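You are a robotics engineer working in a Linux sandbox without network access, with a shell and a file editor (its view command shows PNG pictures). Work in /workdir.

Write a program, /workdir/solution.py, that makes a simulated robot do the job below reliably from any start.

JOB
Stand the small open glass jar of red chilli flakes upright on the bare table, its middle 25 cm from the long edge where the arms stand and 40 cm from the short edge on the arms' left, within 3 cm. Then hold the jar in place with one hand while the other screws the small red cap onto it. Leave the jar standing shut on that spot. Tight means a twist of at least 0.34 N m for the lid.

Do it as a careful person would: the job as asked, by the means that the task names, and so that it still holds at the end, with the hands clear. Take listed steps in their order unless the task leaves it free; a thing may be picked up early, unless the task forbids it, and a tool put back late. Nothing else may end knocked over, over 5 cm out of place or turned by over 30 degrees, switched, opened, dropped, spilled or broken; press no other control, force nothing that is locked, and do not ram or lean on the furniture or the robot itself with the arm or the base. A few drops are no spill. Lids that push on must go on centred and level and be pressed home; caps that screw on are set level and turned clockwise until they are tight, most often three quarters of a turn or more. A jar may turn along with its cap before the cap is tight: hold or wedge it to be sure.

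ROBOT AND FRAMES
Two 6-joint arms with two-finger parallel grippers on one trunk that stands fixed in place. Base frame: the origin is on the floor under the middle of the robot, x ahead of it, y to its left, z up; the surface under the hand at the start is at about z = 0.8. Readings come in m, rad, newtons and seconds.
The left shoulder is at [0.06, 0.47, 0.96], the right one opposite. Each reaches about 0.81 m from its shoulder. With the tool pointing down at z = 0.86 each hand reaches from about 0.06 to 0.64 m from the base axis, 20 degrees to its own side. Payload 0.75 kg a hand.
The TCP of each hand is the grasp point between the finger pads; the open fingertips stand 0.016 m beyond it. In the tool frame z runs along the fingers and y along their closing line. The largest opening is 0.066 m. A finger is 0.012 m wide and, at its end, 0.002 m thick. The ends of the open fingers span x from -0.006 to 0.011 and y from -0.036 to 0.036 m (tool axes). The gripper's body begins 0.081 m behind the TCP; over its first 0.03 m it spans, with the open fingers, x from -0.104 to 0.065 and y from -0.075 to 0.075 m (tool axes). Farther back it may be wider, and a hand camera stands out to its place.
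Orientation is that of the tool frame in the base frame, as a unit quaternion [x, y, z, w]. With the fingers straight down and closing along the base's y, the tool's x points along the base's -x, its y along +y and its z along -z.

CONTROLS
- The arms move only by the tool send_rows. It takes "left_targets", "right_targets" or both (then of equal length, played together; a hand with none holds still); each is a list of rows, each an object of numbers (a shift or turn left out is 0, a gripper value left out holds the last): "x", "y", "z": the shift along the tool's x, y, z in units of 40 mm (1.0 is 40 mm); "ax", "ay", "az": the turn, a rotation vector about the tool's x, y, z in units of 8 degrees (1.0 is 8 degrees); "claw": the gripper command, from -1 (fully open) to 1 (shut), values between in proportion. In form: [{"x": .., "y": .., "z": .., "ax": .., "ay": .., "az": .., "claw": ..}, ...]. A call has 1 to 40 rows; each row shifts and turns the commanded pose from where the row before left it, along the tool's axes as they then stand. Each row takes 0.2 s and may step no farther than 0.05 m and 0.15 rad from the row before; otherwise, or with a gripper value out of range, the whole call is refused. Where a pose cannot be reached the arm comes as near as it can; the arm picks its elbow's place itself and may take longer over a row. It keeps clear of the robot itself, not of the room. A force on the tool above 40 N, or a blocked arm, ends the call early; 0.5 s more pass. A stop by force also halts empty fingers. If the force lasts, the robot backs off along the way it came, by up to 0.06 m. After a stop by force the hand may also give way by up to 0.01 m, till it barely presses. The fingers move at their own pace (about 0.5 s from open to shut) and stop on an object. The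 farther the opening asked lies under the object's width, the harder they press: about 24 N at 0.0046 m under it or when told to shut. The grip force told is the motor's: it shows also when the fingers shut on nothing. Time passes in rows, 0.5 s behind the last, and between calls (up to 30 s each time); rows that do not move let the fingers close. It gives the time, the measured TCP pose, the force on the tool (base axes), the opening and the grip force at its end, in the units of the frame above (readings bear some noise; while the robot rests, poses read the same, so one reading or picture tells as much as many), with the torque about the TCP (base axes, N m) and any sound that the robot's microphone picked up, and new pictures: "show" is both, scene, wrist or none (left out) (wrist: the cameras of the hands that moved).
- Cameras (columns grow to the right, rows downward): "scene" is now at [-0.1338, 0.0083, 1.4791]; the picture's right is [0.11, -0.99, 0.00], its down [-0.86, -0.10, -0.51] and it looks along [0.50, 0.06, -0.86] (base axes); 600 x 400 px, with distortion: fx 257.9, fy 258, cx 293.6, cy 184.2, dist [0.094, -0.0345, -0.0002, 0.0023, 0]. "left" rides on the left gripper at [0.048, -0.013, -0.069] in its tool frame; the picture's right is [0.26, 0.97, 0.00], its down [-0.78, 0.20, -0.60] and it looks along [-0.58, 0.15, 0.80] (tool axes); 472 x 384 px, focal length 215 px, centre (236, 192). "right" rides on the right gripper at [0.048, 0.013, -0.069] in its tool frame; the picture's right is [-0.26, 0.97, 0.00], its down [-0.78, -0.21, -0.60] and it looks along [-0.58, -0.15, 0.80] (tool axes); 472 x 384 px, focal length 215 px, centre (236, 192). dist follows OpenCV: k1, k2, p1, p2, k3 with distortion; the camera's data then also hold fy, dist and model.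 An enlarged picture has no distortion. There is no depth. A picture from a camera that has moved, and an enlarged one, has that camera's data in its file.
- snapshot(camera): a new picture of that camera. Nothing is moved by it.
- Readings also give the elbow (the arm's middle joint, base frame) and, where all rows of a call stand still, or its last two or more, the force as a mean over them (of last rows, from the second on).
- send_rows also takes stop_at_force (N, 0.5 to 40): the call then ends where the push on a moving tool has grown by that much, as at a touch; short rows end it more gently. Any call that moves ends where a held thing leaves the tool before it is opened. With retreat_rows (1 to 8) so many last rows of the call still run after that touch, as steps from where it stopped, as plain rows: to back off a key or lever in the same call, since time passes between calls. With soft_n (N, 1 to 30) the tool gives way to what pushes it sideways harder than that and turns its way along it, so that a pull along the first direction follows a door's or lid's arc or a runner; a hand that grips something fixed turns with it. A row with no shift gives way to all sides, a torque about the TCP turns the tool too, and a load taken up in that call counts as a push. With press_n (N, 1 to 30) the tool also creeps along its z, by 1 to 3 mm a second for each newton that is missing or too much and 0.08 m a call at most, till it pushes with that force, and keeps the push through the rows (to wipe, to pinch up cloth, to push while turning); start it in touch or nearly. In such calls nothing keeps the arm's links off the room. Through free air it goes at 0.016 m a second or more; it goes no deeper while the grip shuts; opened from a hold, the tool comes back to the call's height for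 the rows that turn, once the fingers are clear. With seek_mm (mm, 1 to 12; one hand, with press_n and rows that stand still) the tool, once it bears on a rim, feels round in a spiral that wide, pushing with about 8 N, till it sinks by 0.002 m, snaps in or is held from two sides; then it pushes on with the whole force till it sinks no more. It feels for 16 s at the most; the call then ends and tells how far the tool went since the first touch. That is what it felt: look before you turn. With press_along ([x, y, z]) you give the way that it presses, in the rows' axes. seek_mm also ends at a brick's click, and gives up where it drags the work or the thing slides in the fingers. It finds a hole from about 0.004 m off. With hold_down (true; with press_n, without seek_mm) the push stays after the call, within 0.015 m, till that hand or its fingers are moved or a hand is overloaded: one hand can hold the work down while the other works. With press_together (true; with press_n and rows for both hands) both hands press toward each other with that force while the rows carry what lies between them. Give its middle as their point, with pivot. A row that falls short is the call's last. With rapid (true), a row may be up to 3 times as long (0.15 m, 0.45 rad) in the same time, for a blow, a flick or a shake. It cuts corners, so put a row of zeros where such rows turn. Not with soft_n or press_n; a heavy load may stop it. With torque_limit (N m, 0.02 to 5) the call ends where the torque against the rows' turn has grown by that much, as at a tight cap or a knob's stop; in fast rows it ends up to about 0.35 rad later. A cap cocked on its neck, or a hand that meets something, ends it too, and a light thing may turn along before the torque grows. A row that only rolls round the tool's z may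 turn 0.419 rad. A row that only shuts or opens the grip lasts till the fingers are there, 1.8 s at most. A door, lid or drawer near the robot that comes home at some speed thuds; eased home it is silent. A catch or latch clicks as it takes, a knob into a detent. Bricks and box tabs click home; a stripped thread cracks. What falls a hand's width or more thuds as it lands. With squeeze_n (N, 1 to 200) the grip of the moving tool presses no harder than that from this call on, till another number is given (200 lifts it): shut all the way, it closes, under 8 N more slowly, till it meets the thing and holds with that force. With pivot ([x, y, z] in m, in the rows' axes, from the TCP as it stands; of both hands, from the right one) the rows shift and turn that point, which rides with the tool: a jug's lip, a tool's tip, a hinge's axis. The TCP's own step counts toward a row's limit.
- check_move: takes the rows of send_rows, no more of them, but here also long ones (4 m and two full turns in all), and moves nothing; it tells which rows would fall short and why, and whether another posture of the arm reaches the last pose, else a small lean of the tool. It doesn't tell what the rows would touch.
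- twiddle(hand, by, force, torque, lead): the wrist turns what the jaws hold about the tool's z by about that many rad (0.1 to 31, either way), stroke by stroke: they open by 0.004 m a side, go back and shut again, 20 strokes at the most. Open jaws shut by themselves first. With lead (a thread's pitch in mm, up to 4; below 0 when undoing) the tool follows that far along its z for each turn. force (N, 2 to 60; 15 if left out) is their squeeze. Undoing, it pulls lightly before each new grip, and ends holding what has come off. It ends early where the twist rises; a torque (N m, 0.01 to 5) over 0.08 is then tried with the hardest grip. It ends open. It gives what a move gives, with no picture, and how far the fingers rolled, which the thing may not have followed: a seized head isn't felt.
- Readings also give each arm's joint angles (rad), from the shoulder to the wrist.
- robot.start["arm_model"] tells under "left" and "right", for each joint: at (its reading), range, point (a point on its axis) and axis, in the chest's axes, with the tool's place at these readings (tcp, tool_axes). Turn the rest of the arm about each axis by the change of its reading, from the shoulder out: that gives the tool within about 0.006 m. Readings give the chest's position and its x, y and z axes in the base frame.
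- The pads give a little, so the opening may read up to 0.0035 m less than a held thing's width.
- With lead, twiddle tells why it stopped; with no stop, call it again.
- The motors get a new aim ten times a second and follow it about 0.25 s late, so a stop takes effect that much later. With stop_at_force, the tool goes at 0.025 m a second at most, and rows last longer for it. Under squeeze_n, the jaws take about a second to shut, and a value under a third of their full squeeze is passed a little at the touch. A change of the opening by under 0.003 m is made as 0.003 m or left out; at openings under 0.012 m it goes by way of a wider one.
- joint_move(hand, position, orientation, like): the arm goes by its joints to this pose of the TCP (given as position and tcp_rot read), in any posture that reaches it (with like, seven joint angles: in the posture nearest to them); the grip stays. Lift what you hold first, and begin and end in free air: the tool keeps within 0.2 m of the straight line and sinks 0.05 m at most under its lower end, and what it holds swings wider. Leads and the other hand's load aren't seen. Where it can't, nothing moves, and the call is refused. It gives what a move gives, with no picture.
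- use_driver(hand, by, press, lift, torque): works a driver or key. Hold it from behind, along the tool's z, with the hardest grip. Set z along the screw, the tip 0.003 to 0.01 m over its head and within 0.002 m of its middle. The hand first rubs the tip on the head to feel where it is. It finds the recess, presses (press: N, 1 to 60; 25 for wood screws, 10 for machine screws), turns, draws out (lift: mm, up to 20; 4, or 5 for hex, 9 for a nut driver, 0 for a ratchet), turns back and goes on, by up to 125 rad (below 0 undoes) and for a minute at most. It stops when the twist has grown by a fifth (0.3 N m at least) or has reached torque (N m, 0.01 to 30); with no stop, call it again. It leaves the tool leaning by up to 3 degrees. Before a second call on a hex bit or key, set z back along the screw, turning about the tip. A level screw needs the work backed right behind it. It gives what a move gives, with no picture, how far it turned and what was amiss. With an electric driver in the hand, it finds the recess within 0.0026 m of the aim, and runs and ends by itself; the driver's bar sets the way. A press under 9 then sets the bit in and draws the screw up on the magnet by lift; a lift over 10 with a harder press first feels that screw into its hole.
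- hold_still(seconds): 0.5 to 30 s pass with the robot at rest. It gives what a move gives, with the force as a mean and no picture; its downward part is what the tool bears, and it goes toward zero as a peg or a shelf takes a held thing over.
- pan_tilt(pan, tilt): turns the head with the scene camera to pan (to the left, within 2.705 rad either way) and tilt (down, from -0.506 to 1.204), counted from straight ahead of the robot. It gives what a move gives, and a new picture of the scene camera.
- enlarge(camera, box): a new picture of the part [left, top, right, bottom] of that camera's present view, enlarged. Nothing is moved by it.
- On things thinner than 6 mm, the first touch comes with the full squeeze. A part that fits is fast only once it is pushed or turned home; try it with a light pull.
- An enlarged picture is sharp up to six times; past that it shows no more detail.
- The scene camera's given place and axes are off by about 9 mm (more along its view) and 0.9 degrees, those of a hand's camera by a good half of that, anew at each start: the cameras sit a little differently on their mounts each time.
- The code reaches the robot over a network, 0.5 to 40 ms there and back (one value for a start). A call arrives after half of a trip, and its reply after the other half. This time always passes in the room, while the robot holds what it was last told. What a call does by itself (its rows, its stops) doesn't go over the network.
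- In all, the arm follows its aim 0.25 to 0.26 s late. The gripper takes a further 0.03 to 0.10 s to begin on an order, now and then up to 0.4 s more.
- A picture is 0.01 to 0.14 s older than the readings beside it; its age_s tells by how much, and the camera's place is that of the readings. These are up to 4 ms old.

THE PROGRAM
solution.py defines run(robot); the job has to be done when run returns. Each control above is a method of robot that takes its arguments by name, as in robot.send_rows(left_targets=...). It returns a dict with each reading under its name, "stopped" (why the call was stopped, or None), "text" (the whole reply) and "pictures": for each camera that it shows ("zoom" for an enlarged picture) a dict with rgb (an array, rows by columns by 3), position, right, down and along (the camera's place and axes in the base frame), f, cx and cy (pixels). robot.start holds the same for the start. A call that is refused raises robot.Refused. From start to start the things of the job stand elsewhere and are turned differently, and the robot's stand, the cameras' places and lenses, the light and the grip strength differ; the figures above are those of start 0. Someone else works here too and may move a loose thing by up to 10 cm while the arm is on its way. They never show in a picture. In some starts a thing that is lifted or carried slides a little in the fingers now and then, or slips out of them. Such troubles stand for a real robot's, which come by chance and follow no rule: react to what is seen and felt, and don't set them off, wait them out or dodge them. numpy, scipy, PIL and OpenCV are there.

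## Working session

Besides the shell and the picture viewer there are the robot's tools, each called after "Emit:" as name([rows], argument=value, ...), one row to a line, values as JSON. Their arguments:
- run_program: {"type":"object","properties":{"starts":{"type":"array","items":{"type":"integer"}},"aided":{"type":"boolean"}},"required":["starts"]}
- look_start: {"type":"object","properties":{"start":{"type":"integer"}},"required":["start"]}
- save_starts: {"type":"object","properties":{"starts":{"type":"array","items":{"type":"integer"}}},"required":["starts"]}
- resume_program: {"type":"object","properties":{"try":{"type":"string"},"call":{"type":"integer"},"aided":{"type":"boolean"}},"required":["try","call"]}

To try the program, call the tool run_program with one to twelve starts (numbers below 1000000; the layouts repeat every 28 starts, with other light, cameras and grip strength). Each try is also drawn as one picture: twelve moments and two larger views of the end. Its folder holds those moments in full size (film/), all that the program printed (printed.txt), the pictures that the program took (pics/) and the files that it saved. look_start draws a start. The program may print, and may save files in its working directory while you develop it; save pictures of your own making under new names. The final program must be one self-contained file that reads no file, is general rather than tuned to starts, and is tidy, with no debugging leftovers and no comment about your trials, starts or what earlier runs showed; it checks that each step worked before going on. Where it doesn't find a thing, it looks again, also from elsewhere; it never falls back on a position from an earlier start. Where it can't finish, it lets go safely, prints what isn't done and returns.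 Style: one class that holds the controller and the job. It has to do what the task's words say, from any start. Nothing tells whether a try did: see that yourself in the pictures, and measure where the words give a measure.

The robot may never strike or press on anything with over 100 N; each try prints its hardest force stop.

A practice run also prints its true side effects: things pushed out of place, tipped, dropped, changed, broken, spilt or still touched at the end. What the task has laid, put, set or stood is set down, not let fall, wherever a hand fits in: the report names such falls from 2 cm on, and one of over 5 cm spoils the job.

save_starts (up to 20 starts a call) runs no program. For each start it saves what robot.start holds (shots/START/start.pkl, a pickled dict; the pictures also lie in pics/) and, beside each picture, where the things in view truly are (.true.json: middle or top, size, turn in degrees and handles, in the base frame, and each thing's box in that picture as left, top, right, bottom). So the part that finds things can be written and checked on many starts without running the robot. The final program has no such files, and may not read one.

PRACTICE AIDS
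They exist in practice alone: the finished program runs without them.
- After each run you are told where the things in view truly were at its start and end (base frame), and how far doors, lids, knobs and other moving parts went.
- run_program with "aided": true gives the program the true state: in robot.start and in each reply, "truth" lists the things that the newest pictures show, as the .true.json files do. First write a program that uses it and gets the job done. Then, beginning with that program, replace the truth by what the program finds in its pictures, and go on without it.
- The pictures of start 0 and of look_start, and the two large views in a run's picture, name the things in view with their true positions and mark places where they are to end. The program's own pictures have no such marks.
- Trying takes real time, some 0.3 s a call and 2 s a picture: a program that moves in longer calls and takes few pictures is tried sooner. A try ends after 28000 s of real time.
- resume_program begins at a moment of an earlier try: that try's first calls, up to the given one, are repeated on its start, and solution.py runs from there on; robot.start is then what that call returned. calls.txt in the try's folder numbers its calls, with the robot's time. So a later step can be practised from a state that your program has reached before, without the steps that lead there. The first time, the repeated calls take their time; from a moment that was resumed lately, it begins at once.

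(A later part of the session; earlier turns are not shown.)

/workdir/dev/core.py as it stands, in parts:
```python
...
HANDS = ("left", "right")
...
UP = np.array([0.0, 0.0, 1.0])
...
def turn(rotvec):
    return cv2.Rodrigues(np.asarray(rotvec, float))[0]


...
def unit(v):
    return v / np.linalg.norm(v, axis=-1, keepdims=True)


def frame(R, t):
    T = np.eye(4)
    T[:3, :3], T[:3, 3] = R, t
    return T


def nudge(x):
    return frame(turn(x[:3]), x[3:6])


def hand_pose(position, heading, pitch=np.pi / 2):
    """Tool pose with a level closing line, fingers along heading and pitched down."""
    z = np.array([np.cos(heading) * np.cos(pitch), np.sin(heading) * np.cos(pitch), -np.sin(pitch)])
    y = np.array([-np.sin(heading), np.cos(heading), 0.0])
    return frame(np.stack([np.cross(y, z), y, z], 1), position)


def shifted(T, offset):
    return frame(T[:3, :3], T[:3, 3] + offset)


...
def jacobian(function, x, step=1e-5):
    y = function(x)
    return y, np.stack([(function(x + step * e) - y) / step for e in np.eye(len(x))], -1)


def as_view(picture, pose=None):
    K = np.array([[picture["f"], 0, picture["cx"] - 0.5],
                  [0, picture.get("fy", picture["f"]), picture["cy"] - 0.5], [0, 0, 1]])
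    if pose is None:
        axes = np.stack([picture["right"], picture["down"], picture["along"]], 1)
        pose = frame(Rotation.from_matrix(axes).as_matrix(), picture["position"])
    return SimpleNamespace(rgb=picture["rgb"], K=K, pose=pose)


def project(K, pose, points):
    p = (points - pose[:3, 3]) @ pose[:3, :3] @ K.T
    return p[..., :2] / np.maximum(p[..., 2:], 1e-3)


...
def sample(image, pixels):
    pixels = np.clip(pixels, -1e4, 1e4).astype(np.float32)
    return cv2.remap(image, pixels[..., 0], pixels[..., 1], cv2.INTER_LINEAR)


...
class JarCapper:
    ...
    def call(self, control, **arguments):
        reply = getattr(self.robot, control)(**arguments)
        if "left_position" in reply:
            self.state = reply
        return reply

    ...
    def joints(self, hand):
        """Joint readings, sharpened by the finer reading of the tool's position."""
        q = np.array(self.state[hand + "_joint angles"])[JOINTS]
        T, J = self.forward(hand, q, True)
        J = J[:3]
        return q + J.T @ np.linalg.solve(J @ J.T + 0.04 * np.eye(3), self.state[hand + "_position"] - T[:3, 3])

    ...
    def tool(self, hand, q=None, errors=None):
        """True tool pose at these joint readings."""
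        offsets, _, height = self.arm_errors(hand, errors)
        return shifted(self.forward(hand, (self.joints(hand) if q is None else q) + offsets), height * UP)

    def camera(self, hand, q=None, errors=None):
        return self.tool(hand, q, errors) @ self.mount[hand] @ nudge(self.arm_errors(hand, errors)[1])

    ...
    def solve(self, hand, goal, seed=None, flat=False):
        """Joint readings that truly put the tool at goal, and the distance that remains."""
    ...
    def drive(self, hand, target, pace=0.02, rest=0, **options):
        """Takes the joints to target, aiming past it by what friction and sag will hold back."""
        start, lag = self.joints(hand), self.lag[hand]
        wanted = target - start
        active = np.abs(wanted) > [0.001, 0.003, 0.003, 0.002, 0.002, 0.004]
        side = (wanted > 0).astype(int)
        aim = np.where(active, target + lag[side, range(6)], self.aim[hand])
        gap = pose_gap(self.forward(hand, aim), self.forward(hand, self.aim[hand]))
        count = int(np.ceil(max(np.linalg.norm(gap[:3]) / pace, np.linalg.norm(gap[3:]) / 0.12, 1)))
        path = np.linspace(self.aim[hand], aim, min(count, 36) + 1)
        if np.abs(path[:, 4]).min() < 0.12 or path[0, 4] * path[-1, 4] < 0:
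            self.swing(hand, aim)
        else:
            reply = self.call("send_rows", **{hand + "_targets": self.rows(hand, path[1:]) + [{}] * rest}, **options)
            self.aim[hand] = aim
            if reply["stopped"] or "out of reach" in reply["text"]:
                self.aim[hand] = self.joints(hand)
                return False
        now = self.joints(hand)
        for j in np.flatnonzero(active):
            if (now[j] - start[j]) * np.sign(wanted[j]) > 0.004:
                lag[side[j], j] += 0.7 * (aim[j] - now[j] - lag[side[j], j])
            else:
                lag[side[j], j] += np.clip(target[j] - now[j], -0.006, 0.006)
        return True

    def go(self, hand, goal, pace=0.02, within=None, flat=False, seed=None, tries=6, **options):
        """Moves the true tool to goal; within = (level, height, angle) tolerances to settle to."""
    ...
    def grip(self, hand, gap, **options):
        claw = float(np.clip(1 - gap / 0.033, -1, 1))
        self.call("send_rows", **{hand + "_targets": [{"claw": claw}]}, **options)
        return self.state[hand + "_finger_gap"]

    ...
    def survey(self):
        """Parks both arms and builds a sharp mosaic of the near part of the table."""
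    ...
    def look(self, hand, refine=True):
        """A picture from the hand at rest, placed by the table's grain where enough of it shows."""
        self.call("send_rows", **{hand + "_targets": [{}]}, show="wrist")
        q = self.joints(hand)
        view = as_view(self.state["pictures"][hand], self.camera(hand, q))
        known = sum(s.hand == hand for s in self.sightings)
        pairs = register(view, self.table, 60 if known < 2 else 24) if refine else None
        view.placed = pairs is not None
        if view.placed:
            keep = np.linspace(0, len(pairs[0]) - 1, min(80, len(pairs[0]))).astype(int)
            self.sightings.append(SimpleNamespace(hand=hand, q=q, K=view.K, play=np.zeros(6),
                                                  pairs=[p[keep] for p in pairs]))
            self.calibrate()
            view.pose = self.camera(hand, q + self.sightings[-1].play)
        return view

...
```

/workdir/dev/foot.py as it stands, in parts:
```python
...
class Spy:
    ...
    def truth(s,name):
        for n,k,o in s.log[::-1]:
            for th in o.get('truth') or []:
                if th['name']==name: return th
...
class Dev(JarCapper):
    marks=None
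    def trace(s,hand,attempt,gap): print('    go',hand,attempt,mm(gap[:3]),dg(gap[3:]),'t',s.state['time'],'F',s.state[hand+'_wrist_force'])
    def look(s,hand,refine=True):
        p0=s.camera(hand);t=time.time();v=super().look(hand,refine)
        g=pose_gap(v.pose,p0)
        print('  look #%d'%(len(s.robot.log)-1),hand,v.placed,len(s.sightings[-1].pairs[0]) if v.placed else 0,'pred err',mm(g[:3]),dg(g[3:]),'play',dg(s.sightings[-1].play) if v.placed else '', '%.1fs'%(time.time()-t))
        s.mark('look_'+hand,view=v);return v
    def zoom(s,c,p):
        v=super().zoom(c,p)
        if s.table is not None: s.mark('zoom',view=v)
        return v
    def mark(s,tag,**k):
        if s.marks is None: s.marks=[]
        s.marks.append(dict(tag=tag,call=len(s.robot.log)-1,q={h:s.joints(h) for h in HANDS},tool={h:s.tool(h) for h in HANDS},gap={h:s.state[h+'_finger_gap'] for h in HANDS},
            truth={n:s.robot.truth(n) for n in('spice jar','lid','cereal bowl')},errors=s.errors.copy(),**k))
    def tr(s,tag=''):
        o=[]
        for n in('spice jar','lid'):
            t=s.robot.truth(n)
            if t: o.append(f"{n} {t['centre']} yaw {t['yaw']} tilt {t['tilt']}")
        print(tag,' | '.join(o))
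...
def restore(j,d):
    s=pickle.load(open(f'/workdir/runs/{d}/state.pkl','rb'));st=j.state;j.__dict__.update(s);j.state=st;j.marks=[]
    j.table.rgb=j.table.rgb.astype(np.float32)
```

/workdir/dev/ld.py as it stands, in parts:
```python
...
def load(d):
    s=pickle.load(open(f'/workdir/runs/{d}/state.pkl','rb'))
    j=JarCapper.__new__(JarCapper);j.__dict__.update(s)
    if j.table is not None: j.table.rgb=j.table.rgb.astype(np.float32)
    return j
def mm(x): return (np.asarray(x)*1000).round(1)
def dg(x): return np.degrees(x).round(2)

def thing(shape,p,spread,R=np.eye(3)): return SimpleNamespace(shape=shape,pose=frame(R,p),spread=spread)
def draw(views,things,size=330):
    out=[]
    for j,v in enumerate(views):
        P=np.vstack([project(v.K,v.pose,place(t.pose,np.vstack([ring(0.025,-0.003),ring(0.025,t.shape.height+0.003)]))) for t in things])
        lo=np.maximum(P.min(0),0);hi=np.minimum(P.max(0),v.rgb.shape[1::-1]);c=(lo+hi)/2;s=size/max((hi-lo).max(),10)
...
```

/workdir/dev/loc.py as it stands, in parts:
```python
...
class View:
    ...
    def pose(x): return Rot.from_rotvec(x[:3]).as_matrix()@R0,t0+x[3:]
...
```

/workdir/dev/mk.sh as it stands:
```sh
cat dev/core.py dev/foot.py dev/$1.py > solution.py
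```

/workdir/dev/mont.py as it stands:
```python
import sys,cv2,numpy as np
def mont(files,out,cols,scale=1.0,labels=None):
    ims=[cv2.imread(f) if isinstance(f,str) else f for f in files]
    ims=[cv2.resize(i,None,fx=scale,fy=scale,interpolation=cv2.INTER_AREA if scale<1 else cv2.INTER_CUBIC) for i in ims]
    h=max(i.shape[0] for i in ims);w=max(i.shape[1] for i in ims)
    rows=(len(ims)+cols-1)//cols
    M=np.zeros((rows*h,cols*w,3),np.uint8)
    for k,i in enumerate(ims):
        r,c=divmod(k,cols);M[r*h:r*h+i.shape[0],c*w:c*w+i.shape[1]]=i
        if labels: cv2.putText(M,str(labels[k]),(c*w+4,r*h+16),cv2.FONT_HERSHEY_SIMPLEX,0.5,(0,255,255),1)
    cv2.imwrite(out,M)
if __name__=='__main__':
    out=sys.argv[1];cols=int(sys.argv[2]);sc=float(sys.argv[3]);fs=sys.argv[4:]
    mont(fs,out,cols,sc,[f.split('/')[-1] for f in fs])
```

View /workdir/dev/m.png

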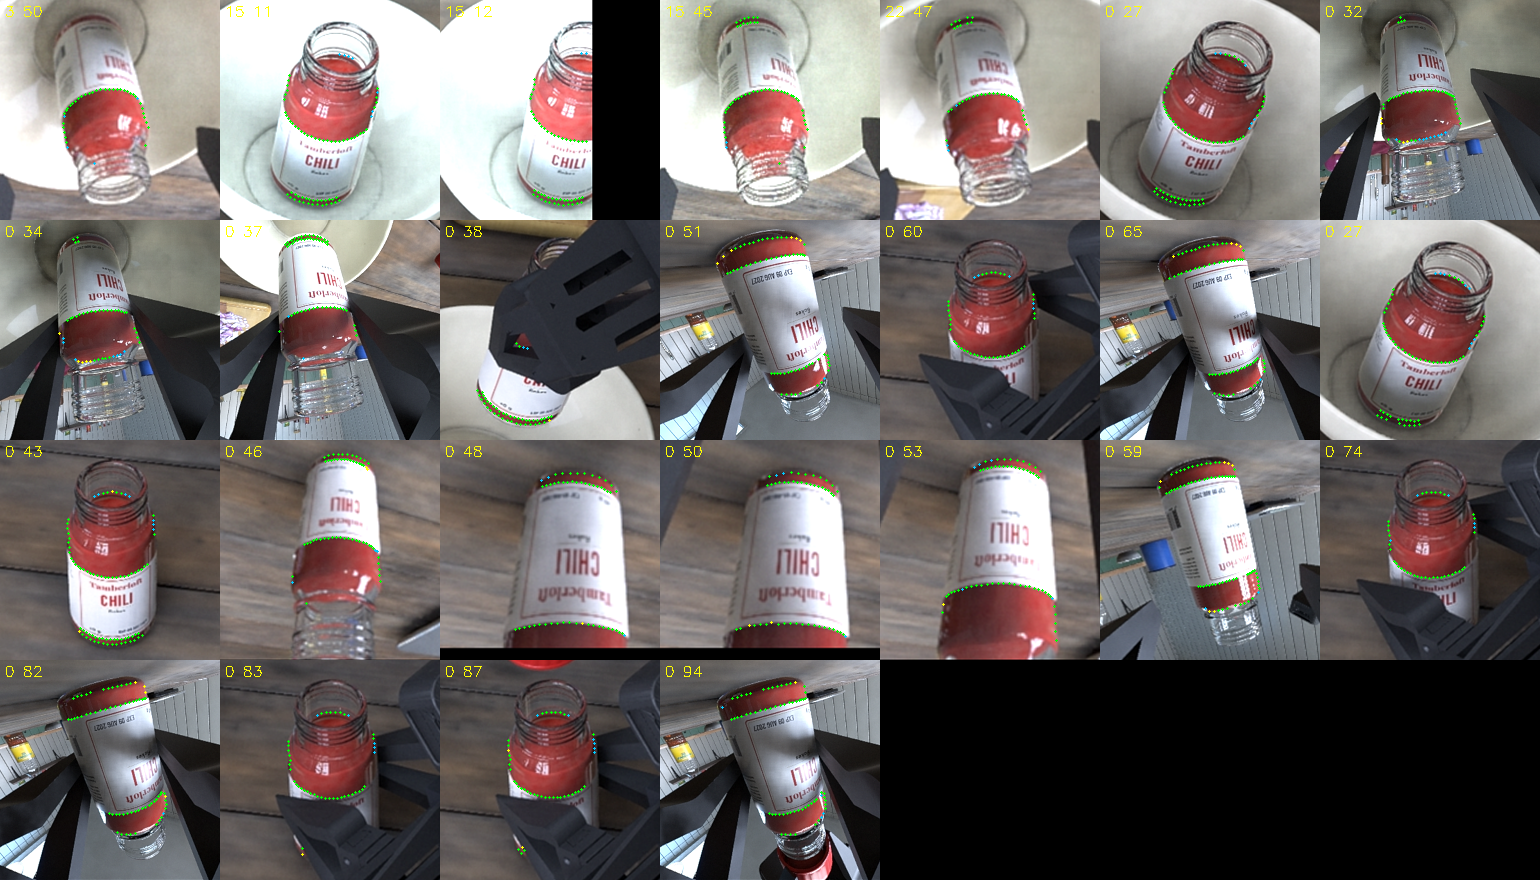

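```bash
cd /workdir; cat > dev/vis.py <<'E'


# Shapes as rings of (radius, height) over the middle of the foot; the rings span what looks red.
CAP = SimpleNamespace(rings=[(0.0195, 0.0), (0.0187, 0.0163), (0.0176, 0.018)], label=None, height=0.018)
JAR = SimpleNamespace(rings=[(0.018, 0.0025), (0.0208, 0.0043), (0.0208, 0.0715), (0.0188, 0.0726)],
                      label=(0.0217, 0.0095, 0.057), height=0.1)
REDNESS = np.float32([1, -1.5, 0.5])
QUARTER = np.array([[0, -1], [1, 0]])


def ring(radius, height, count=72):
    angle = np.arange(count) * 2 * np.pi / count
    return np.stack([radius * np.cos(angle), radius * np.sin(angle), np.full(count, height)], 1)


def place(T, points):
    return points @ T[:3, :3].T + T[:3, 3]


def silhouette(rings, pose, view, count=90):
    """Evenly spaced points on the outline of a stack of rings, and its outward directions in the picture."""
    points = np.vstack([ring(*r) for r in rings])
    pixels = project(view.K, view.pose, place(pose, points))
    hull = cv2.convexHull(pixels.astype(np.float32), returnPoints=False).ravel()
    hull = np.r_[hull, hull[0]]
    steps = np.diff(pixels[hull], axis=0)
    along = np.r_[0, np.cumsum(np.linalg.norm(steps, axis=1))]
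    at = (np.arange(count) + 0.5) * along[-1] / count
    normals = unit(steps[np.searchsorted(along, at) - 1] @ QUARTER)
    return np.stack([np.interp(at, along, c) for c in points[hull].T], 1), normals


def outline(shape, pose, view):
    """Points at which the shape's red or its label's white ends, the directions outward, and which are white."""
    points, normals = silhouette(shape.rings, pose, view)
    if not shape.label:
        return points, normals, np.zeros(len(points), bool)
    radius, low, high = shape.label
    eye = place(np.linalg.inv(pose), view.pose[:3, 3])
    sight = points - eye
    a, b = (sight[:, :2] ** 2).sum(1), sight[:, :2] @ eye[:2]
    entry = eye[2] + sight[:, 2] * (-b - np.sqrt(np.maximum(b * b - a * (eye[:2] @ eye[:2] - radius ** 2), 0))) / a
    bare = (entry < low - 0.002) | (entry > high + 0.002)
    parts = [(points[bare], normals[bare])]
    for height, inward in ((low, UP), (high, -UP)):
        edge = ring(radius, height)
        edge = edge[(unit(eye - edge)[:, :2] * edge[:, :2]).sum(1) > 0.25 * radius]
        here, onward, inside = (project(view.K, view.pose, place(pose, edge + 1e-3 * d))
                                for d in (0, np.cross(UP, edge), inward))
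        across = unit(onward - here) @ QUARTER
        parts.append((edge, across * np.sign((across * (inside - here)).sum(1))[:, None]))
    points, normals = silhouette([(radius, low), (radius, high)], pose, view)
    sides = (points[:, 2] > low + 0.002) & (points[:, 2] < high - 0.002)
    points, normals = map(np.vstack, zip(*parts, (points[sides], normals[sides])))
    return points, normals, np.arange(len(points)) >= len(points) - sides.sum()


def find_edges(view, world, normals, white, reach):
    """Where the colour ends near these points: pixels, which of them are sound, and metres per pixel."""
    scale = np.linalg.norm(world.mean(0) - view.pose[:3, 3]) / view.K[0, 0]
    pace = max(0.5, 0.00015 / scale)
    span = int(reach / scale / pace) + 7
    steps = np.arange(-span, span + 1) * pace
    pixels = project(view.K, view.pose, world)
    sideways = (normals @ QUARTER)[:, None] * np.array([-2, 0, 2])[:, None] * pace
    grid = pixels[:, None, None] + normals[:, None, None] * steps[:, None, None] + sideways[:, None]
    colours = sample(view.rgb, grid.reshape(len(world), -1, 2)).reshape(len(world), -1, 3, 3).mean(2)
    level = np.where(white[:, None], colours[..., 2], colours @ REDNESS)
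    drop = -gaussian_filter1d(level, 1.6, axis=1, order=1)
    k = 5 + np.argmax((drop / (1 + (steps * scale / reach) ** 2))[:, 5:-5], axis=1)
    rows = np.arange(len(k))
    before, peak, after = (drop[rows, k + d] for d in (-1, 0, 1))
    shift = np.clip(0.5 * (before - after) / np.minimum(before - 2 * peak + after, -1e-6), -1, 1)
    found = pixels + normals * (steps[k] + shift * pace)[:, None]
    inner, outer = level[rows, k - 4], level[rows, k + 4]
    sound = (inner > np.where(white, 0.7, 0.27) * (colours[rows, k - 4, 0] + 20)) & (outer < 0.65 * inner)
    return found, sound & (found > 3).all(1) & (found < np.array(view.rgb.shape[1::-1]) - 4).all(1), scale


def fit(views, things, reach=0.006):
    """Refines the things' poses on their outlines in all views at once, allowing for play in the cameras.

    Each thing has a shape, a pose and a spread (level, height, tilt), and gets its support in each view:
    the share of its outline that is seen where it should be.
    """
    starts, n = [t.pose for t in things], 5 * len(things)
    middle = frame(np.eye(3), place(starts[0], things[0].shape.height * UP))
    spreads = [np.array(t.spread)[[0, 0, 1, 2, 2]] for t in things] + [np.repeat(v.play, 3) for v in views]
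    prior, x = np.diag(np.concatenate(spreads) ** -2), np.zeros(n + 6 * len(views))

    def poses(x):
        cameras = [middle @ nudge(d) @ np.linalg.inv(middle) @ v.pose for v, d in zip(views, x[n:].reshape(-1, 6))]
        return cameras, [frame(T[:3, :3] @ turn([d[3], d[4], 0]), T[:3, 3] + d[:3])
                         for T, d in zip(starts, x[:n].reshape(-1, 5))]

    def misses(x):
        cameras, bodies = poses(x)
        return [((project(views[j].K, cameras[j], place(bodies[i], points)) - found) * normals).sum(1)
                for i, j, points, normals, found, _ in edges]

    for span in (reach, reach, reach / 2, 0.002, 0.001, 0.001):
        edges, (cameras, bodies) = [], poses(x)
        for j, view in enumerate(views):
            view = SimpleNamespace(rgb=view.rgb, K=view.K, pose=cameras[j])
            for i, thing in enumerate(things):
                points, normals, white = outline(thing.shape, bodies[i], view)
                found, sound, scale = find_edges(view, place(bodies[i], points), normals, white, span)
                edges.append((i, j, points[sound], normals[sound] * scale, found[sound], len(points)))
        r0, J = jacobian(lambda x: np.concatenate(misses(x)), x)
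        x0, width = x, 0.4 * span
        for _ in range(8):
            r = r0 + J @ (x - x0)
            w = (width / (width ** 2 + r ** 2)) ** 2 / 2
            x = x - np.linalg.solve(J.T @ (J * w[:, None]) + prior, J.T @ (w * r) + prior @ x)
    for i, thing in enumerate(things):
        thing.pose = poses(x)[1][i]
        thing.support = [np.sum(np.abs(r) < 0.0006) / e[5] for e, r in zip(edges, misses(x)) if e[0] == i]
    fit.edges, fit.misses, fit.x = edges, misses(x), x

E
python3 - <<'E'
s=open('/workdir/dev/core.py').read()
s=s.replace("return SimpleNamespace(rgb=picture[\"rgb\"], K=K, pose=pose)","return SimpleNamespace(rgb=picture[\"rgb\"].astype(np.float32), K=K, pose=pose, play=play)")
s=s.replace("def as_view(picture, pose=None):","def as_view(picture, pose=None, play=(0.003, 0.001)):")
s=s.replace("view = as_view(self.state[\"pictures\"][hand], self.camera(hand, q))","view = as_view(self.state[\"pictures\"][hand], self.camera(hand, q), (0.01, 0.002))")
s=s.replace("""                lag[side[j], j] += np.clip(target[j] - now[j], -0.006, 0.006)
""","""                lag[side[j], j] += np.clip(target[j] - now[j], -0.006, 0.006)
        np.clip(lag, [-0.01, -0.065, -0.04, -0.01, -0.015, -0.02], [0.01, 0.02, 0.03, 0.01, 0.015, 0.02], out=lag)
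""")
open('/workdir/dev/core.py','w').write(s)
s=open('/workdir/dev/foot.py').read()
s=s.replace("    def zoom(s,c,p):","""    def drive(s,hand,target,*a,**k):
        q0=s.joints(hand);a0=s.aim[hand].copy();ok=super().drive(hand,target,*a,**k)
        if s.drives is None: s.drives=[]
        s.drives.append(dict(hand=hand,q0=q0,aim0=a0,target=target.copy(),aim=s.aim[hand].copy(),q=s.joints(hand),ok=ok,call=len(s.robot.log)-1,F=s.state[hand+'_wrist_force'],M=s.state[hand+'_torque'],gap=s.state[hand+'_finger_gap']));return ok
    def zoom(s,c,p):""").replace("    marks=None\n","    marks=None;drives=None\n")
s=s.replace("    def mark(s,tag,**k):\n","    def mark(s,tag,**k):\n        if 'view' in k: k['view']=SimpleNamespace(**{**k['view'].__dict__,'rgb':k['view'].rgb.astype(np.uint8)})\n")
s+='''
def thing(shape,p,spread,R=np.eye(3)): return SimpleNamespace(shape=shape,pose=frame(R,p),spread=spread)
def st(j,tag):
    s=j.state;print(tag,'t',s['time'],'L',mm(j.tool('left')[:3,3]),'roll',s['left_joint angles'][6],'gap',s['left_finger_gap'],'F',s['left_wrist_force'],'M',s['left_torque'],'R',mm(j.tool('right')[:3,3]),s['right_wrist_force'],s['right_torque']);j.tr('      ')
'''
open('/workdir/dev/foot.py','w').write(s)
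s=open('/workdir/dev/ld.py').read()
s=s.replace("    return j\n","""    for m in j.marks or []:
        if 'view' in m:
            m['view'].rgb=m['view'].rgb.astype(np.float32)
            if not hasattr(m['view'],'play'): m['view'].play=(0.003,0.001) if m['tag']=='zoom' else (0.01,0.002)
    return j
""",1)
open('/workdir/dev/ld.py','w').write(s)
E
echo 'cat dev/core.py dev/vis.py dev/foot.py dev/$1.py > solution.py' > dev/mk.sh
cat > dev/s5.py <<'E'
def script(j,spy):
    C=lambda n:np.array(spy.truth(n)['centre'])
    def see(name,views,zs=0.002):
        sh=JAR if name=='spice jar' else CAP
        t=thing(sh,C(name)-[0,0,sh.height/2],(0.01,zs,0.02));fit(views,[t],0.008)
        c=place(t.pose,sh.height/2*UP);print('  see',name,mm(c),'vs truth',mm(c-C(name)),dg(t.pose[:2,2]),np.round(t.support,2));return c
    jar=C('spice jar');lid=C('lid');goal=lid+[0.11,0.06,-0.009]
    j.survey()
    for p,hd in (([0.33,0.30,0.98],0.6),([0.45,0.15,0.95],-1.9),([0.35,0.1,0.95],0.9),(lid+[0,0,0.06],-0.8)):
        j.go('left',hand_pose(p,hd),0.035);j.look('left')
    j.go('left',hand_pose([0.35,0.25,1.0],-0.4),0.035)
    j.go('left',hand_pose([0.33,0.44,1.1],0),0.035)
    for p,hd,pit in (([0.33,-0.25,1.02],1.9,90),([0.36,-0.05,1.0],0.2,90),([0.45,0.05,1.0],0.9,55)):
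        j.go('right',hand_pose(p,hd,np.radians(pit)),0.035);j.look('right')
    jar=see('spice jar',[j.zoom(jar,6)])
    hd=np.arctan2(jar[1]+0.47,jar[0]-0.06)
    T=hand_pose(jar+[0,0,0.005],hd,np.radians(60))
    j.go('right',shifted(T,-0.13*T[:3,2]),0.03,flat=True);see('spice jar',[j.look('right')])
    j.go('right',shifted(T,-0.05*T[:3,2]),flat=True,within=(0.002,0.003,0.015));jar=see('spice jar',[j.look('right',False)])
    T=hand_pose(jar+[0,0,0.005],hd,np.radians(60))
    j.go('right',T,0.01,flat=True,within=(0.0015,0.003,0.015));see('spice jar',[j.look('right',False)])
    print('gap',j.grip('right',0));see('spice jar',[j.look('right',False)]);print('tool',mm(j.tool('right')[:3,3]))
    j.go('right',shifted(T,[0,0,0.085]),0.015,flat=True);see('spice jar',[j.look('right',False)],0.01);print('tool',mm(j.tool('right')[:3,3]))
    hd=np.arctan2(goal[1]+0.47,goal[0]-0.06)
    reach=np.hypot(goal[1]+0.47,goal[0]-0.06);print('reach',reach)
    spot=np.array([0.06,-0.47,0.8])+min(reach,0.69)*np.array([np.cos(hd),np.sin(hd),0])
    P=hand_pose(spot+[0,0,0.055],hd,np.radians(60))
    j.go('right',shifted(P,[0,0,0.085]-0.03*np.array([np.cos(hd),np.sin(hd),0])),0.02,flat=True)
    j.go('right',shifted(P,[0,0,0.012]),0.015,flat=True,within=(0.003,0.003,0.015));see('spice jar',[j.look('right',False)],0.01)
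    j.go('right',shifted(P,[0,0,-0.003]),0.004,flat=True)
    j.grip('right',0.066)
    j.go('right',shifted(P,-0.12*P[:3,2]),flat=True)
    j.go('right',hand_pose([0.36,-0.15,1.04],0.8,np.radians(60)),0.03,flat=True)
    v=j.zoom(spot+[-0.04,0,0.03],6);jar=see('spice jar',[v]);lid=see('lid',[v])
    L=hand_pose(lid+[0,0,0.0095],0.2)
    j.go('left',shifted(L,[0,0,0.16]),0.03)
    j.go('left',shifted(L,[0,0,0.04]),0.02,within=(0.002,0.003,0.015));lid=see('lid',[j.look('left')])
    L=hand_pose([*lid[:2],0.8185],0.2)
    j.go('left',L,0.006,within=(0.001,0.001,0.01));see('lid',[j.look('left',False)])
    print('gap',j.grip('left',0));see('lid',[j.look('left',False)]);print('tool',mm(j.tool('left')[:3,3]))
    j.go('left',shifted(L,[0,0,0.02]),0.01)
    j.go('left',shifted(L,[0.02,0.2,0.02]),0.02);see('lid',[j.look('left',False)],0.01);print('tool',mm(j.tool('left')[:3,3]))
    H=hand_pose([*jar[:2],0.853],hd,np.radians(15))
    j.go('right',shifted(H,[0,0,0.13]-0.03*H[:3,2]),flat=True)
    j.go('right',shifted(H,[0,0,0.04]),flat=True);jar=see('spice jar',[j.look('right',False)])
    j.go('right',H,0.01,flat=True,within=(0.002,0.003,0.015));see('spice jar',[j.look('right',False)])
    print('gap',j.grip('right',0));see('spice jar',[j.look('right',False)]);print('tool',mm(j.tool('right')[:3,3]))
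    j.go('right',shifted(H,[0,0,0.015]),0.005,flat=True);see('spice jar',[j.look('right',False)],0.01);print('tool',mm(j.tool('right')[:3,3]))
    G=hand_pose(goal+[0,0,0.053],hd,np.radians(15))
    j.go('right',shifted(G,[0,0,0.015]),0.005,flat=True);see('spice jar',[j.look('right',False)],0.01);print('tool',mm(j.tool('right')[:3,3]))
    j.go('right',shifted(G,[0,0,-0.002]),0.004,flat=True)
    j.grip('right',0.066);see('spice jar',[j.look('right',False)]);print('tool',mm(j.tool('right')[:3,3]))
    print('gap',j.grip('right',0));jar=see('spice jar',[j.look('right',False),j.zoom(goal+[0,0,0.05],6)]);j.tr('held')
    j.go('left',shifted(L,[0.02,0.2,0.13]),0.02)
    S=hand_pose(jar+[0,0,0.05+0.0185],0.2)
    j.go('left',shifted(S,[0,0,0.03]),0.02,within=(0.002,0.003,0.015));v=j.look('left');see('lid',[v],0.01);see('spice jar',[v]);st(j,'hover')
    j.go('left',shifted(S,[0,0,0.006]),0.006,within=(0.001,0.002,0.01));st(j,'near')
E
sh dev/mk.sh s5
```

```text
(no output)
```

Emit:
run_program(starts=[0], aided=true)

```text
start 0: the program ran to its end; ended at 123 s after 82 calls; force stops 1, the hardest at 40 N; side effects: spice chilli is still touched; spice chilli/cap is still touched; picture: runs/012_start0/film.png
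truly, at the start (base frame, m): spice jar middle [0.39, -0.19, 0.858], turned -90.0 degrees; plank table top [0.77, -0.39, 0.8], turned -90.0 degrees; lid middle [0.35, 0.07, 0.809], turned -90.0 degrees; cereal bowl middle [0.39, -0.19, 0.834], turned -90.0 degrees; onion piece middle [0.64, -0.282, 0.82], turned 49.0 degrees; onion piece middle [0.646, -0.308, 0.822], turned -90.0 degrees; onion piece middle [0.658, -0.259, 0.82], turned 47.0 degrees; onion piece middle [0.659, -0.277, 0.82], turned -90.0 degrees; onion piece middle [0.681, -0.256, 0.82], turned -149.0 degrees; onion piece middle [0.663, -0.381, 0.822], turned -90.0 degrees
truly, at the end (base frame, m): spice jar middle [0.456, 0.134, 0.85], turned -77.0 degrees; plank table top [0.77, -0.39, 0.8], turned -90.0 degrees; lid middle [0.459, 0.135, 0.909], turned -92.0 degrees; kitchen scale tare button middle [0.524, 0.34, 0.819], slid to -0.0 (shut 0.0, open 0.002); kitchen scale middle [0.61, 0.395, 0.809], turned -90.0 degrees; cereal bowl middle [0.39, -0.19, 0.834], turned -90.0 degrees
truly, parts that move: kitchen scale tare button slides from 0 (shut) to 2 (open) mm: -0 at the start, -0 to -0 on the way, -0 at the end
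```

```bash
cd /workdir; d=$(ls -d runs/* | tail -1); grep -v -e "joints allow" -e "look #.*False" $d/out.txt | tail -n +16 | cut -c1-200
```

```text
  look #26 right True 80 pred err [0.3 1.6 0.4] [ 0.13 -0.07  0.04] play [ 0.02 -0.01 -0.01 -0.    0.02  0.01] 1.9s
  see spice jar [ 390.4 -192.   857.9] vs truth [ 0.4 -2.  -0.1] [ 0.77 -0.07] [0.67]
    go right 0 [-0.9 -1.1 -2. ] [-0.08  0.11 -0.43] t 50.4 F [8.8, 9.2, 2.1]
  look #29 right True 80 pred err [1.1 0.9 0.1] [-0.1   0.15 -0.  ] play [ 0.01  0.03 -0.02  0.    0.04 -0.08] 1.8s
  see spice jar [ 390.3 -192.   859. ] vs truth [ 0.3 -2.   1. ] [0.26 0.11] [0.32]
    go right 0 [ 2.   1.2 -0. ] [-0.15 -0.01  0.33] t 53.4 F [1.1, -0.3, 6.0]
    go right 1 [-0.7 -0.4 -0.1] [ 0.25  0.21 -0.23] t 54.2 F [-10.8, -8.6, -0.3]
  see spice jar [ 390.4 -192.6  859.1] vs truth [ 0.4 -2.6  1.1] [-0.03  0.13] [0.49]
    go right 0 [-1.7 -0.6 -0.6] [0.08 0.11 0.1 ] t 56.7 F [-8.4, -6.7, 2.3]
    go right 1 [-0.8 -0.8  0.9] [-0.44  0.12  0.22] t 57.5 F [3.6, 2.6, 5.6]
  see spice jar [ 392.  -191.7  858.1] vs truth [ 2.  -1.7  0.1] [0.71 0.3 ] [0.36]
gap 0.0419
  see spice jar [ 391.9 -191.3  858.1] vs truth [ 1.9 -2.3  0.1] [0.39 0.44] [0.47]
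tool [ 390.7 -192.8  862.3]
    go right 0 [2.1 0.2 5.1] [ 0.52 -0.5  -0.13] t 62.8 F [-1.2, -2.2, -11.2]
  see spice jar [ 389.9 -190.9  940.1] vs truth [ 1.9 -0.9  0.1] [0.66 0.73] [0.62]
tool [ 388.5 -192.7  944.4]
reach 0.7211102550927978
    go right 0 [1.1 3.  6.1] [ 0.71 -0.23  0.15] t 66.9 F [-17.5, -28.0, -6.5]
    go right 0 [-2.  -1.6  1.6] [-0.16  0.15  0.19] t 68.6 F [-20.1, -30.7, -2.6]
  see spice jar [445.1 107.7 860. ] vs truth [ 3.1 -1.3 -1. ] [0.25 0.4 ] [0.61]
    go right 0 [-1.1 -0.6 -1.8] [-0.02  0.05  0.17] t 70.4 F [18.6, 28.1, 4.6]
    go right 0 [ 3.6  0.3 -5.9] [-1.54  0.77  0.06] t 75.2 F [10.2, 11.4, 4.5]
  see spice jar [443.4 105.9 850.5] vs truth [ 2.4 -2.1  0.5] [0.82 0.22] [0.79]
  see lid [352.5  68.2 809. ] vs truth [ 2.5 -1.8  0. ] [-0.04  0.02] [1.]
    go left 0 [-4.5 -2.8  3.6] [ 0.13 -0.22 -0.3 ] t 78.7 F [-13.4, 16.6, -5.5]
    go left 0 [-0.8  2.  -0.4] [ 0.36 -0.02 -0.34] t 80.6 F [3.7, -3.7, 5.9]
    go left 1 [0.3 1.2 2. ] [ 0.06  0.19 -0.3 ] t 81.3 F [3.4, -4.1, 5.8]
  look #51 left True 80 pred err [-0.7 -0.2  0.2] [-0.07  0.07 -0.07] play [ 0.05 -0.05  0.02  0.08 -0.01 -0.04] 2.3s
  see lid [351.9  68.1 809.3] vs truth [ 1.9 -1.9  0.3] [-0.21  0.04] [1.]
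    go left 0 [-1.8 -0.4 -0. ] [ 0.23  0.24 -0.19] t 85.3 F [5.7, -8.5, 12.5]
    go left 1 [-1.4 -0.6 -0. ] [0.27 0.04 0.18] t 86.2 F [-2.6, 6.5, 4.6]
    go left 2 [-0.2 -1.   0.1] [-0.18  0.14  0.06] t 86.9 F [-4.4, 8.5, 5.5]
  see lid [353.   68.4 809.1] vs truth [ 3.  -1.6  0.1] [0.15 0.06] [0.99]
gap 0.0373
  see lid [353.   68.7 808.9] vs truth [ 3.  -1.3 -0.1] [0.07 0.22] [0.94]
tool [351.   68.2 818.2]
    go left 0 [-0.4 -2.3 11.1] [-1.07 -0.71  0.32] t 91.3 F [-1.1, 1.1, -8.9]
    go left 0 [-1.5  1.4 -0.9] [-0.02  0.06 -0.07] t 94.0 F [12.7, -9.1, -4.2]
  see lid [374.9 267.7 827.5] vs truth [ 3.9 -2.3 -0.5] [0.29 0.13] [1.]
tool [372.7 267.1 839.4]
    go right 0 [ 0.2  2.6 -0.7] [ 0.34 -0.52  0.29] t 96.7 F [-9.0, -16.3, 2.4]
    go right 0 [ 1.1 -0.1 -0.1] [ 0.21  0.22 -0.  ] t 98.5 F [-9.8, -14.8, 4.6]
  see spice jar [443.5 103.2 850.5] vs truth [ 2.5 -4.8  0.5] [-0.22  0.16] [0.3]
    go right 0 [-0.6  0.3  0.1] [ 0.14  0.32 -0.16] t 100.8 F [-10.4, -14.2, 7.1]
  see spice jar [445.2 104.9 850.3] vs truth [ 4.2 -3.1  0.3] [0.32 0.44] [0.62]
gap 0.0411
  see spice jar [443.6 106.1 850.3] vs truth [ 3.6 -2.9  0.3] [-0.09  0.53] [0.67]
tool [444.2 106.4 852.9]
    go right 0 [-0.4  2.7 15.2] [ 0.48 -1.3   0.5 ] t 104.9 F [12.0, 16.1, -9.5]
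  see spice jar [443.1 102.5 850.6] vs truth [ 4.1 -3.5  0.6] [0.69 0.21] [0.63]
tool [443.7 102.8 852.9]
    go right 0 [0.1 0.8 5.9] [ 0.83 -0.27 -0.17] t 107.6 F [-13.0, -20.1, 4.7]
  see spice jar [459.1 129.  859.9] vs truth [ 4.1 -3.   0.9] [-0.02  0.44] [0.67]
tool [459.8 129.5 862.2]
    go right 0 [-0.4 -0.5 -1.9] [ 0.07  0.03 -0.14] t 109.5 F [-11.1, -19.0, 7.6]
  see spice jar [460.6 130.8 850.3] vs truth [ 4.6 -3.2  0.3] [0.31 0.45] [0.61]
tool [460.5 130.7 853.3]
gap 0.0411
  see spice jar [459.3 131.6 850.2] vs truth [ 3.3 -2.4  0.2] [0.51 0.1 ] [0.64 0.41]
held spice jar [0.456, 0.134, 0.85] yaw -77.0 tilt 0 | lid [0.371, 0.271, 0.829] yaw -91.0 tilt 1
    go left 0 [-0.1 -1.8 -0.7] [0.08 0.22 0.04] t 116.1 F [-1.7, 0.7, -8.8]
    go left 0 [0.5 0.6 0.5] [-0.4  -0.09 -0.05] t 118.5 F [-18.8, 17.3, -5.3]
  look #80 left True 80 pred err [ 0.5 -0.3 -0.6] [0.11 0.1  0.18] play [-0.02  0.05  0.03 -0.02  0.05  0.12] 2.3s
  see lid [461.3 131.7 932.6] vs truth [ 2.3 -2.3 -0.4] [ 0.37 -0.14] [0.87]
  see spice jar [458.  132.4 850.1] vs truth [ 2.  -1.6  0.1] [-0.03 -0.27] [0.33]
hover t 119.2 L [459.  130.7 947.1] roll 0.867 gap 0.0373 F [-19.3, 17.1, -5.0] M [-0.22, -0.3, 0.04] R [459.9 131.  853.2] [2.2, 2.8, 0.4] [-0.31, 0.15, 0.02]
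       spice jar [0.456, 0.134, 0.85] yaw -77.0 tilt 0 | lid [0.459, 0.134, 0.933] yaw -92.0 tilt 4
    go left 0 [-0.  -1.7  0.8] [-0.02 -0.28 -0.13] t 121.8 F [3.4, -4.5, 6.1]
    go left 1 [ 0.1 -0.4  1.3] [ 0.04 -0.21  0.05] t 122.8 F [-17.4, 15.0, -2.8]
near t 122.8 L [459.2 132.  923.3] roll 0.859 gap 0.0373 F [-17.4, 15.0, -2.8] M [0.01, 0.09, 0.05] R [459.9 131.  853.2] [0.8, 1.2, -0.1] [-0.25, 0.12, 0.03]
       spice jar [0.456, 0.134, 0.85] yaw -77.0 tilt 0 | lid [0.459, 0.135, 0.909] yaw -92.0 tilt 4
```

```bash
cd /workdir; d=runs/012_start0; grep -n -i -e "stop" $d/out.txt | cut -c1-400; cat > dev/t.py <<'E'
from ld import *
L=pickle.load(open('/workdir/runs/012_start0/log.pkl','rb'))
for i in list(range(38,46))+list(range(54,62))+list(range(76,83)):
    n,k,o=L[i]
    if 'right_position' not in o: continue
    t={x['name']:x for x in o.get('truth',[])}
    h='right' if i<46 else 'left'
    s=t.get('spice jar' if i<46 else 'lid')
    print(i,n,len(k.get(h+'_targets',[])),o['time'],o[h+'_position'],o[h+'_finger_gap'],o[h+'_wrist_force'],o[h+'_joint angles'],s and (s['centre'],s['tilt']),o.get('stopped'))
E
cd dev; python3 t.py
```

```text
76:   #45 send_rows right joints allow a turn about the tool's z of: [2.967, -2.967] | stopped in row 3 (right hand): the force on the tool passed its limit at 40 N (the readings are from after the stop); the commanded pose is now the measured one
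38 send_rows 7 62.8 [0.3869, -0.1905, 0.9437] 0.0419 [-1.2, -2.2, -11.2] [0.709, 0.024, 0.0, 2.035, -0.003, 0.569, 0.019] ([0.388, -0.19, 0.94], 0) None
39 send_rows 1 63.5 [0.387, -0.1904, 0.9441] 0.0419 [-0.1, -1.4, -12.4] [0.709, 0.024, 0.0, 2.033, -0.003, 0.571, 0.019] ([0.388, -0.19, 0.94], 0) None
40 send_rows 14 66.9 [0.4219, 0.079, 0.9333] 0.0412 [-17.5, -28.0, -6.5] [0.99, 0.819, 0.0, 0.799, -0.005, 1.009, 0.019] ([0.423, 0.079, 0.93], 0) None
41 send_rows 6 68.6 [0.4414, 0.1087, 0.8648] 0.0412 [-20.1, -30.7, -2.6] [0.99, 1.077, 0.0, 0.536, -0.002, 0.998, 0.019] ([0.442, 0.109, 0.861], 1) None
42 send_rows 1 69.4 [0.4413, 0.109, 0.864] 0.0412 [-19.2, -29.5, -1.2] [0.99, 1.079, 0.0, 0.534, -0.002, 0.998, 0.019] ([0.442, 0.109, 0.861], 1) None
43 send_rows 2 70.4 [0.4406, 0.1077, 0.8532] 0.0412 [18.6, 28.1, 4.6] [0.99, 1.075, 0.0, 0.578, -0.002, 0.962, 0.019] ([0.441, 0.108, 0.85], 0) None
44 send_rows 1 71.3 [0.4388, 0.1075, 0.849] 0.066 [15.2, 23.9, 0.3] [0.99, 1.073, 0.0, 0.595, 0.007, 0.949, 0.019] ([0.441, 0.108, 0.85], 0) None
45 send_rows 7 72.3 [0.4345, 0.1017, 0.8539] 0.066 [-20.2, -29.8, 0.0] [0.988, 1.031, 0.0, 0.654, 0.01, 0.946, 0.019] ([0.441, 0.108, 0.85], 0) stopped in row 3 (right hand): the force on the tool passed its limit at 40 N (the readings are from after the stop); the commanded pose is now the measured one
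54 send_rows 1 86.9 [0.3521, 0.0764, 0.8147] 0.066 [-4.4, 8.5, 5.5] [0.932, 0.668, 0.0, 1.403, 0.0, 1.1, 1.103] ([0.35, 0.07, 0.809], 0) None
55 send_rows 1 87.7 [0.352, 0.0764, 0.8147] 0.066 [-1.2, 4.5, 5.4] [0.932, 0.668, 0.0, 1.403, 0.0, 1.1, 1.105] ([0.35, 0.07, 0.809], 0) None
56 send_rows 1 89.2 [0.3509, 0.0756, 0.8146] 0.0373 [-0.4, 2.9, 6.1] [0.934, 0.67, 0.0, 1.401, 0.003, 1.101, 1.108] ([0.35, 0.07, 0.809], 0) None
57 send_rows 1 89.9 [0.3509, 0.0756, 0.8146] 0.0373 [-0.2, 3.3, 5.3] [0.934, 0.67, 0.0, 1.401, 0.003, 1.101, 1.108] ([0.35, 0.07, 0.809], 0) None
58 send_rows 4 91.3 [0.3522, 0.0778, 0.8239] 0.0373 [-1.1, 1.1, -8.9] [0.929, 0.665, 0.0, 1.377, 0.003, 1.15, 1.094] ([0.352, 0.073, 0.818], 1) None
59 send_rows 11 94.0 [0.3699, 0.2727, 0.8366] 0.0373 [12.7, -9.1, -4.2] [0.565, 0.293, 0.0, 1.979, 0.003, 0.897, 0.737] ([0.372, 0.27, 0.828], 2) None
60 send_rows 1 94.7 [0.3692, 0.2731, 0.8366] 0.0373 [12.3, -9.2, -5.8] [0.565, 0.291, 0.0, 1.983, 0.003, 0.895, 0.735] ([0.371, 0.27, 0.828], 2) None
61 joint_move 0 96.7 [0.369, 0.2735, 0.8366] 0.0373 [11.7, -8.6, -4.3] [0.565, 0.29, 0.0, 1.984, 0.003, 0.895, 0.735] ([0.371, 0.27, 0.828], 2) None
76 send_rows 0 114.3 [0.3689, 0.2743, 0.8381] 0.0373 [5.2, -4.8, -4.0] [0.564, 0.283, 0.0, 1.99, 0.003, 0.892, 0.735] ([0.371, 0.271, 0.829], 1) None
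78 send_rows 6 116.1 [0.3692, 0.2752, 0.9462] 0.0373 [-1.7, 0.7, -8.8] [0.56, 0.103, 0.0, 1.831, 0.003, 1.232, 0.73] ([0.371, 0.273, 0.935], 3) None
79 send_rows 9 118.5 [0.4582, 0.1375, 0.9442] 0.0373 [-18.8, 17.3, -5.3] [0.696, 0.637, 0.0, 1.007, 0.0, 1.532, 0.867] ([0.459, 0.135, 0.933], 4) None
80 send_rows 1 119.2 [0.4586, 0.137, 0.9443] 0.0373 [-19.3, 17.1, -5.0] [0.696, 0.639, 0.0, 1.002, 0.0, 1.534, 0.867] ([0.459, 0.134, 0.933], 4) None
81 send_rows 5 121.8 [0.4587, 0.1397, 0.9212] 0.0373 [3.4, -4.5, 6.1] [0.689, 0.642, 0.0, 1.075, 0.007, 1.456, 0.86] ([0.46, 0.136, 0.91], 4) None
82 send_rows 2 122.8 [0.4586, 0.1384, 0.9206] 0.0373 [-17.4, 15.0, -2.8] [0.691, 0.644, 0.0, 1.073, 0.007, 1.454, 0.859] ([0.459, 0.135, 0.909], 4) None
```

```bash
cd /workdir; cat >> dev/foot.py <<'E'
def gauge(j,jar,cap,tag=''):
    j.call('send_rows',left_targets=[{}],right_targets=[{}],show='wrist')
    views=[as_view(j.state['pictures'][h],j.camera(h),(0.01,0.002)) for h in HANDS]
    for h,v in zip(HANDS,views): j.mark('look_'+h,view=v)
    views.append(j.zoom(jar.pose[:3,3]+[0,0,0.07],6))
    fit(views,[jar,cap],0.005)
    d=cap.pose[:3,3]-place(jar.pose,0.1*UP)
    tj,tl=j.robot.truth('spice jar'),j.robot.truth('lid')
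    print(' gauge',tag,'#%d'%(len(j.robot.log)-1),'off',mm(d),'tilts',dg(jar.pose[:2,2]),dg(cap.pose[:2,2]),np.round(jar.support,2),np.round(cap.support,2),'| truth',mm(np.array(tl['centre'])-tj['centre']-[0,0,0.059]),tj['tilt'],tl['tilt'],'yaw',tj['yaw'],tl['yaw'],'L',mm(j.tool('left')[:3,3]),'F',j.state['left_wrist_force'])
    return d
def fine(j,local,d):
    q=j.joints('left');T=j.tool('left');_,J=jacobian(lambda x:place(j.tool('left',x),local[:3,3]),q)
    dq=np.zeros(6);dq[[0,1,4]]=np.linalg.solve(J[:,[0,1,4]],d);j.drive('left',q+dq,0.005)
E
cat > dev/s6.py <<'E'
def script(j,spy):
    restore(j,'012_start0')
    C=lambda n:np.array(spy.truth(n)['centre'])+[0.003,-0.002,0]
    j.go('left',shifted(j.tool('left'),[0,0,0.012]),0.005)
    jar=thing(JAR,C('spice jar')-[0,0,0.05],(0.005,0.001,0.02));cap=thing(CAP,C('lid')-[0,0,0.009],(0.005,0.005,0.1))
    def G(tag):
        global local
        if tag!='first': cap.pose=j.tool('left')@local
        d=gauge(j,jar,cap,tag);local=np.linalg.inv(j.tool('left'))@cap.pose;return d
    G('first')
    rad=unit(np.array([0.4,-0.34,0]));tan=np.cross(UP,rad)
    for name,off in (('0',0*rad),('1r',0.001*rad),('2r',0.002*rad),('-2t',-0.002*tan),('-3r',-0.003*rad)):
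        R=turn(np.cross(cap.pose[:3,2],jar.pose[:3,2]))
        want=frame(R@cap.pose[:3,:3],place(jar.pose,0.105*UP)+off)
        j.go('left',want@np.linalg.inv(local),0.005,within=(0.0015,0.002,0.015));d=G('coarse')
        for k in range(3):
            e=off-d;e[2]=0
            if np.linalg.norm(e)<0.0004: break
            fine(j,local,e);d=G('fine')
        q=j.joints('left');q[1]+=(d[2]+0.002)/0.525;j.drive('left',q,0.004);d=G(name+' touch')
        for k in range(3):
            a=j.aim['left'].copy();a[1]+=0.003/0.525
            j.call('send_rows',left_targets=j.rows('left',[a]));j.aim['left']=a;d=G(name+' down')
        q=j.joints('left');q[1]-=(0.008-d[2])/0.525;j.drive('left',q,0.004);d=G('up')
        if d[2]<0.003: q=j.joints('left');q[1]-=(0.008-d[2])/0.525;j.drive('left',q,0.004);d=G('up')
E
sh dev/mk.sh s6
```

```text
(no output)
```

Emit:
resume_program(try="012_start0", call=82, aided=true)

```text
start 0: the program ran to its end; ended at 216 s after 134 calls; force stops 1, the hardest at 40 N; side effects: spice chilli is still touched; spice chilli/cap is still touched; picture: runs/013_start0/film.png
truly, at the start (base frame, m): spice jar middle [0.39, -0.19, 0.858], turned -90.0 degrees; plank table top [0.77, -0.39, 0.8], turned -90.0 degrees; lid middle [0.35, 0.07, 0.809], turned -90.0 degrees; cereal bowl middle [0.39, -0.19, 0.834], turned -90.0 degrees; onion piece middle [0.64, -0.282, 0.82], turned 49.0 degrees; onion piece middle [0.646, -0.308, 0.822], turned -90.0 degrees; onion piece middle [0.658, -0.259, 0.82], turned 47.0 degrees; onion piece middle [0.659, -0.277, 0.82], turned -90.0 degrees; onion piece middle [0.681, -0.256, 0.82], turned -149.0 degrees; onion piece middle [0.663, -0.381, 0.822], turned -90.0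 degrees
truly, at the end (base frame, m): spice jar middle [0.456, 0.134, 0.85], turned -77.0 degrees; plank table top [0.77, -0.39, 0.8], turned -90.0 degrees; lid middle [0.455, 0.136, 0.916], turned -92.0 degrees; kitchen scale tare button middle [0.524, 0.34, 0.819], slid to -0.0 (shut 0.0, open 0.002); kitchen scale middle [0.61, 0.395, 0.809], turned -90.0 degrees; cereal bowl middle [0.39, -0.19, 0.834], turned -90.0 degrees
truly, parts that move: kitchen scale tare button slides from 0 (shut) to 2 (open) mm: -0 at the start, -0 to -0 on the way, -0 at the end
```

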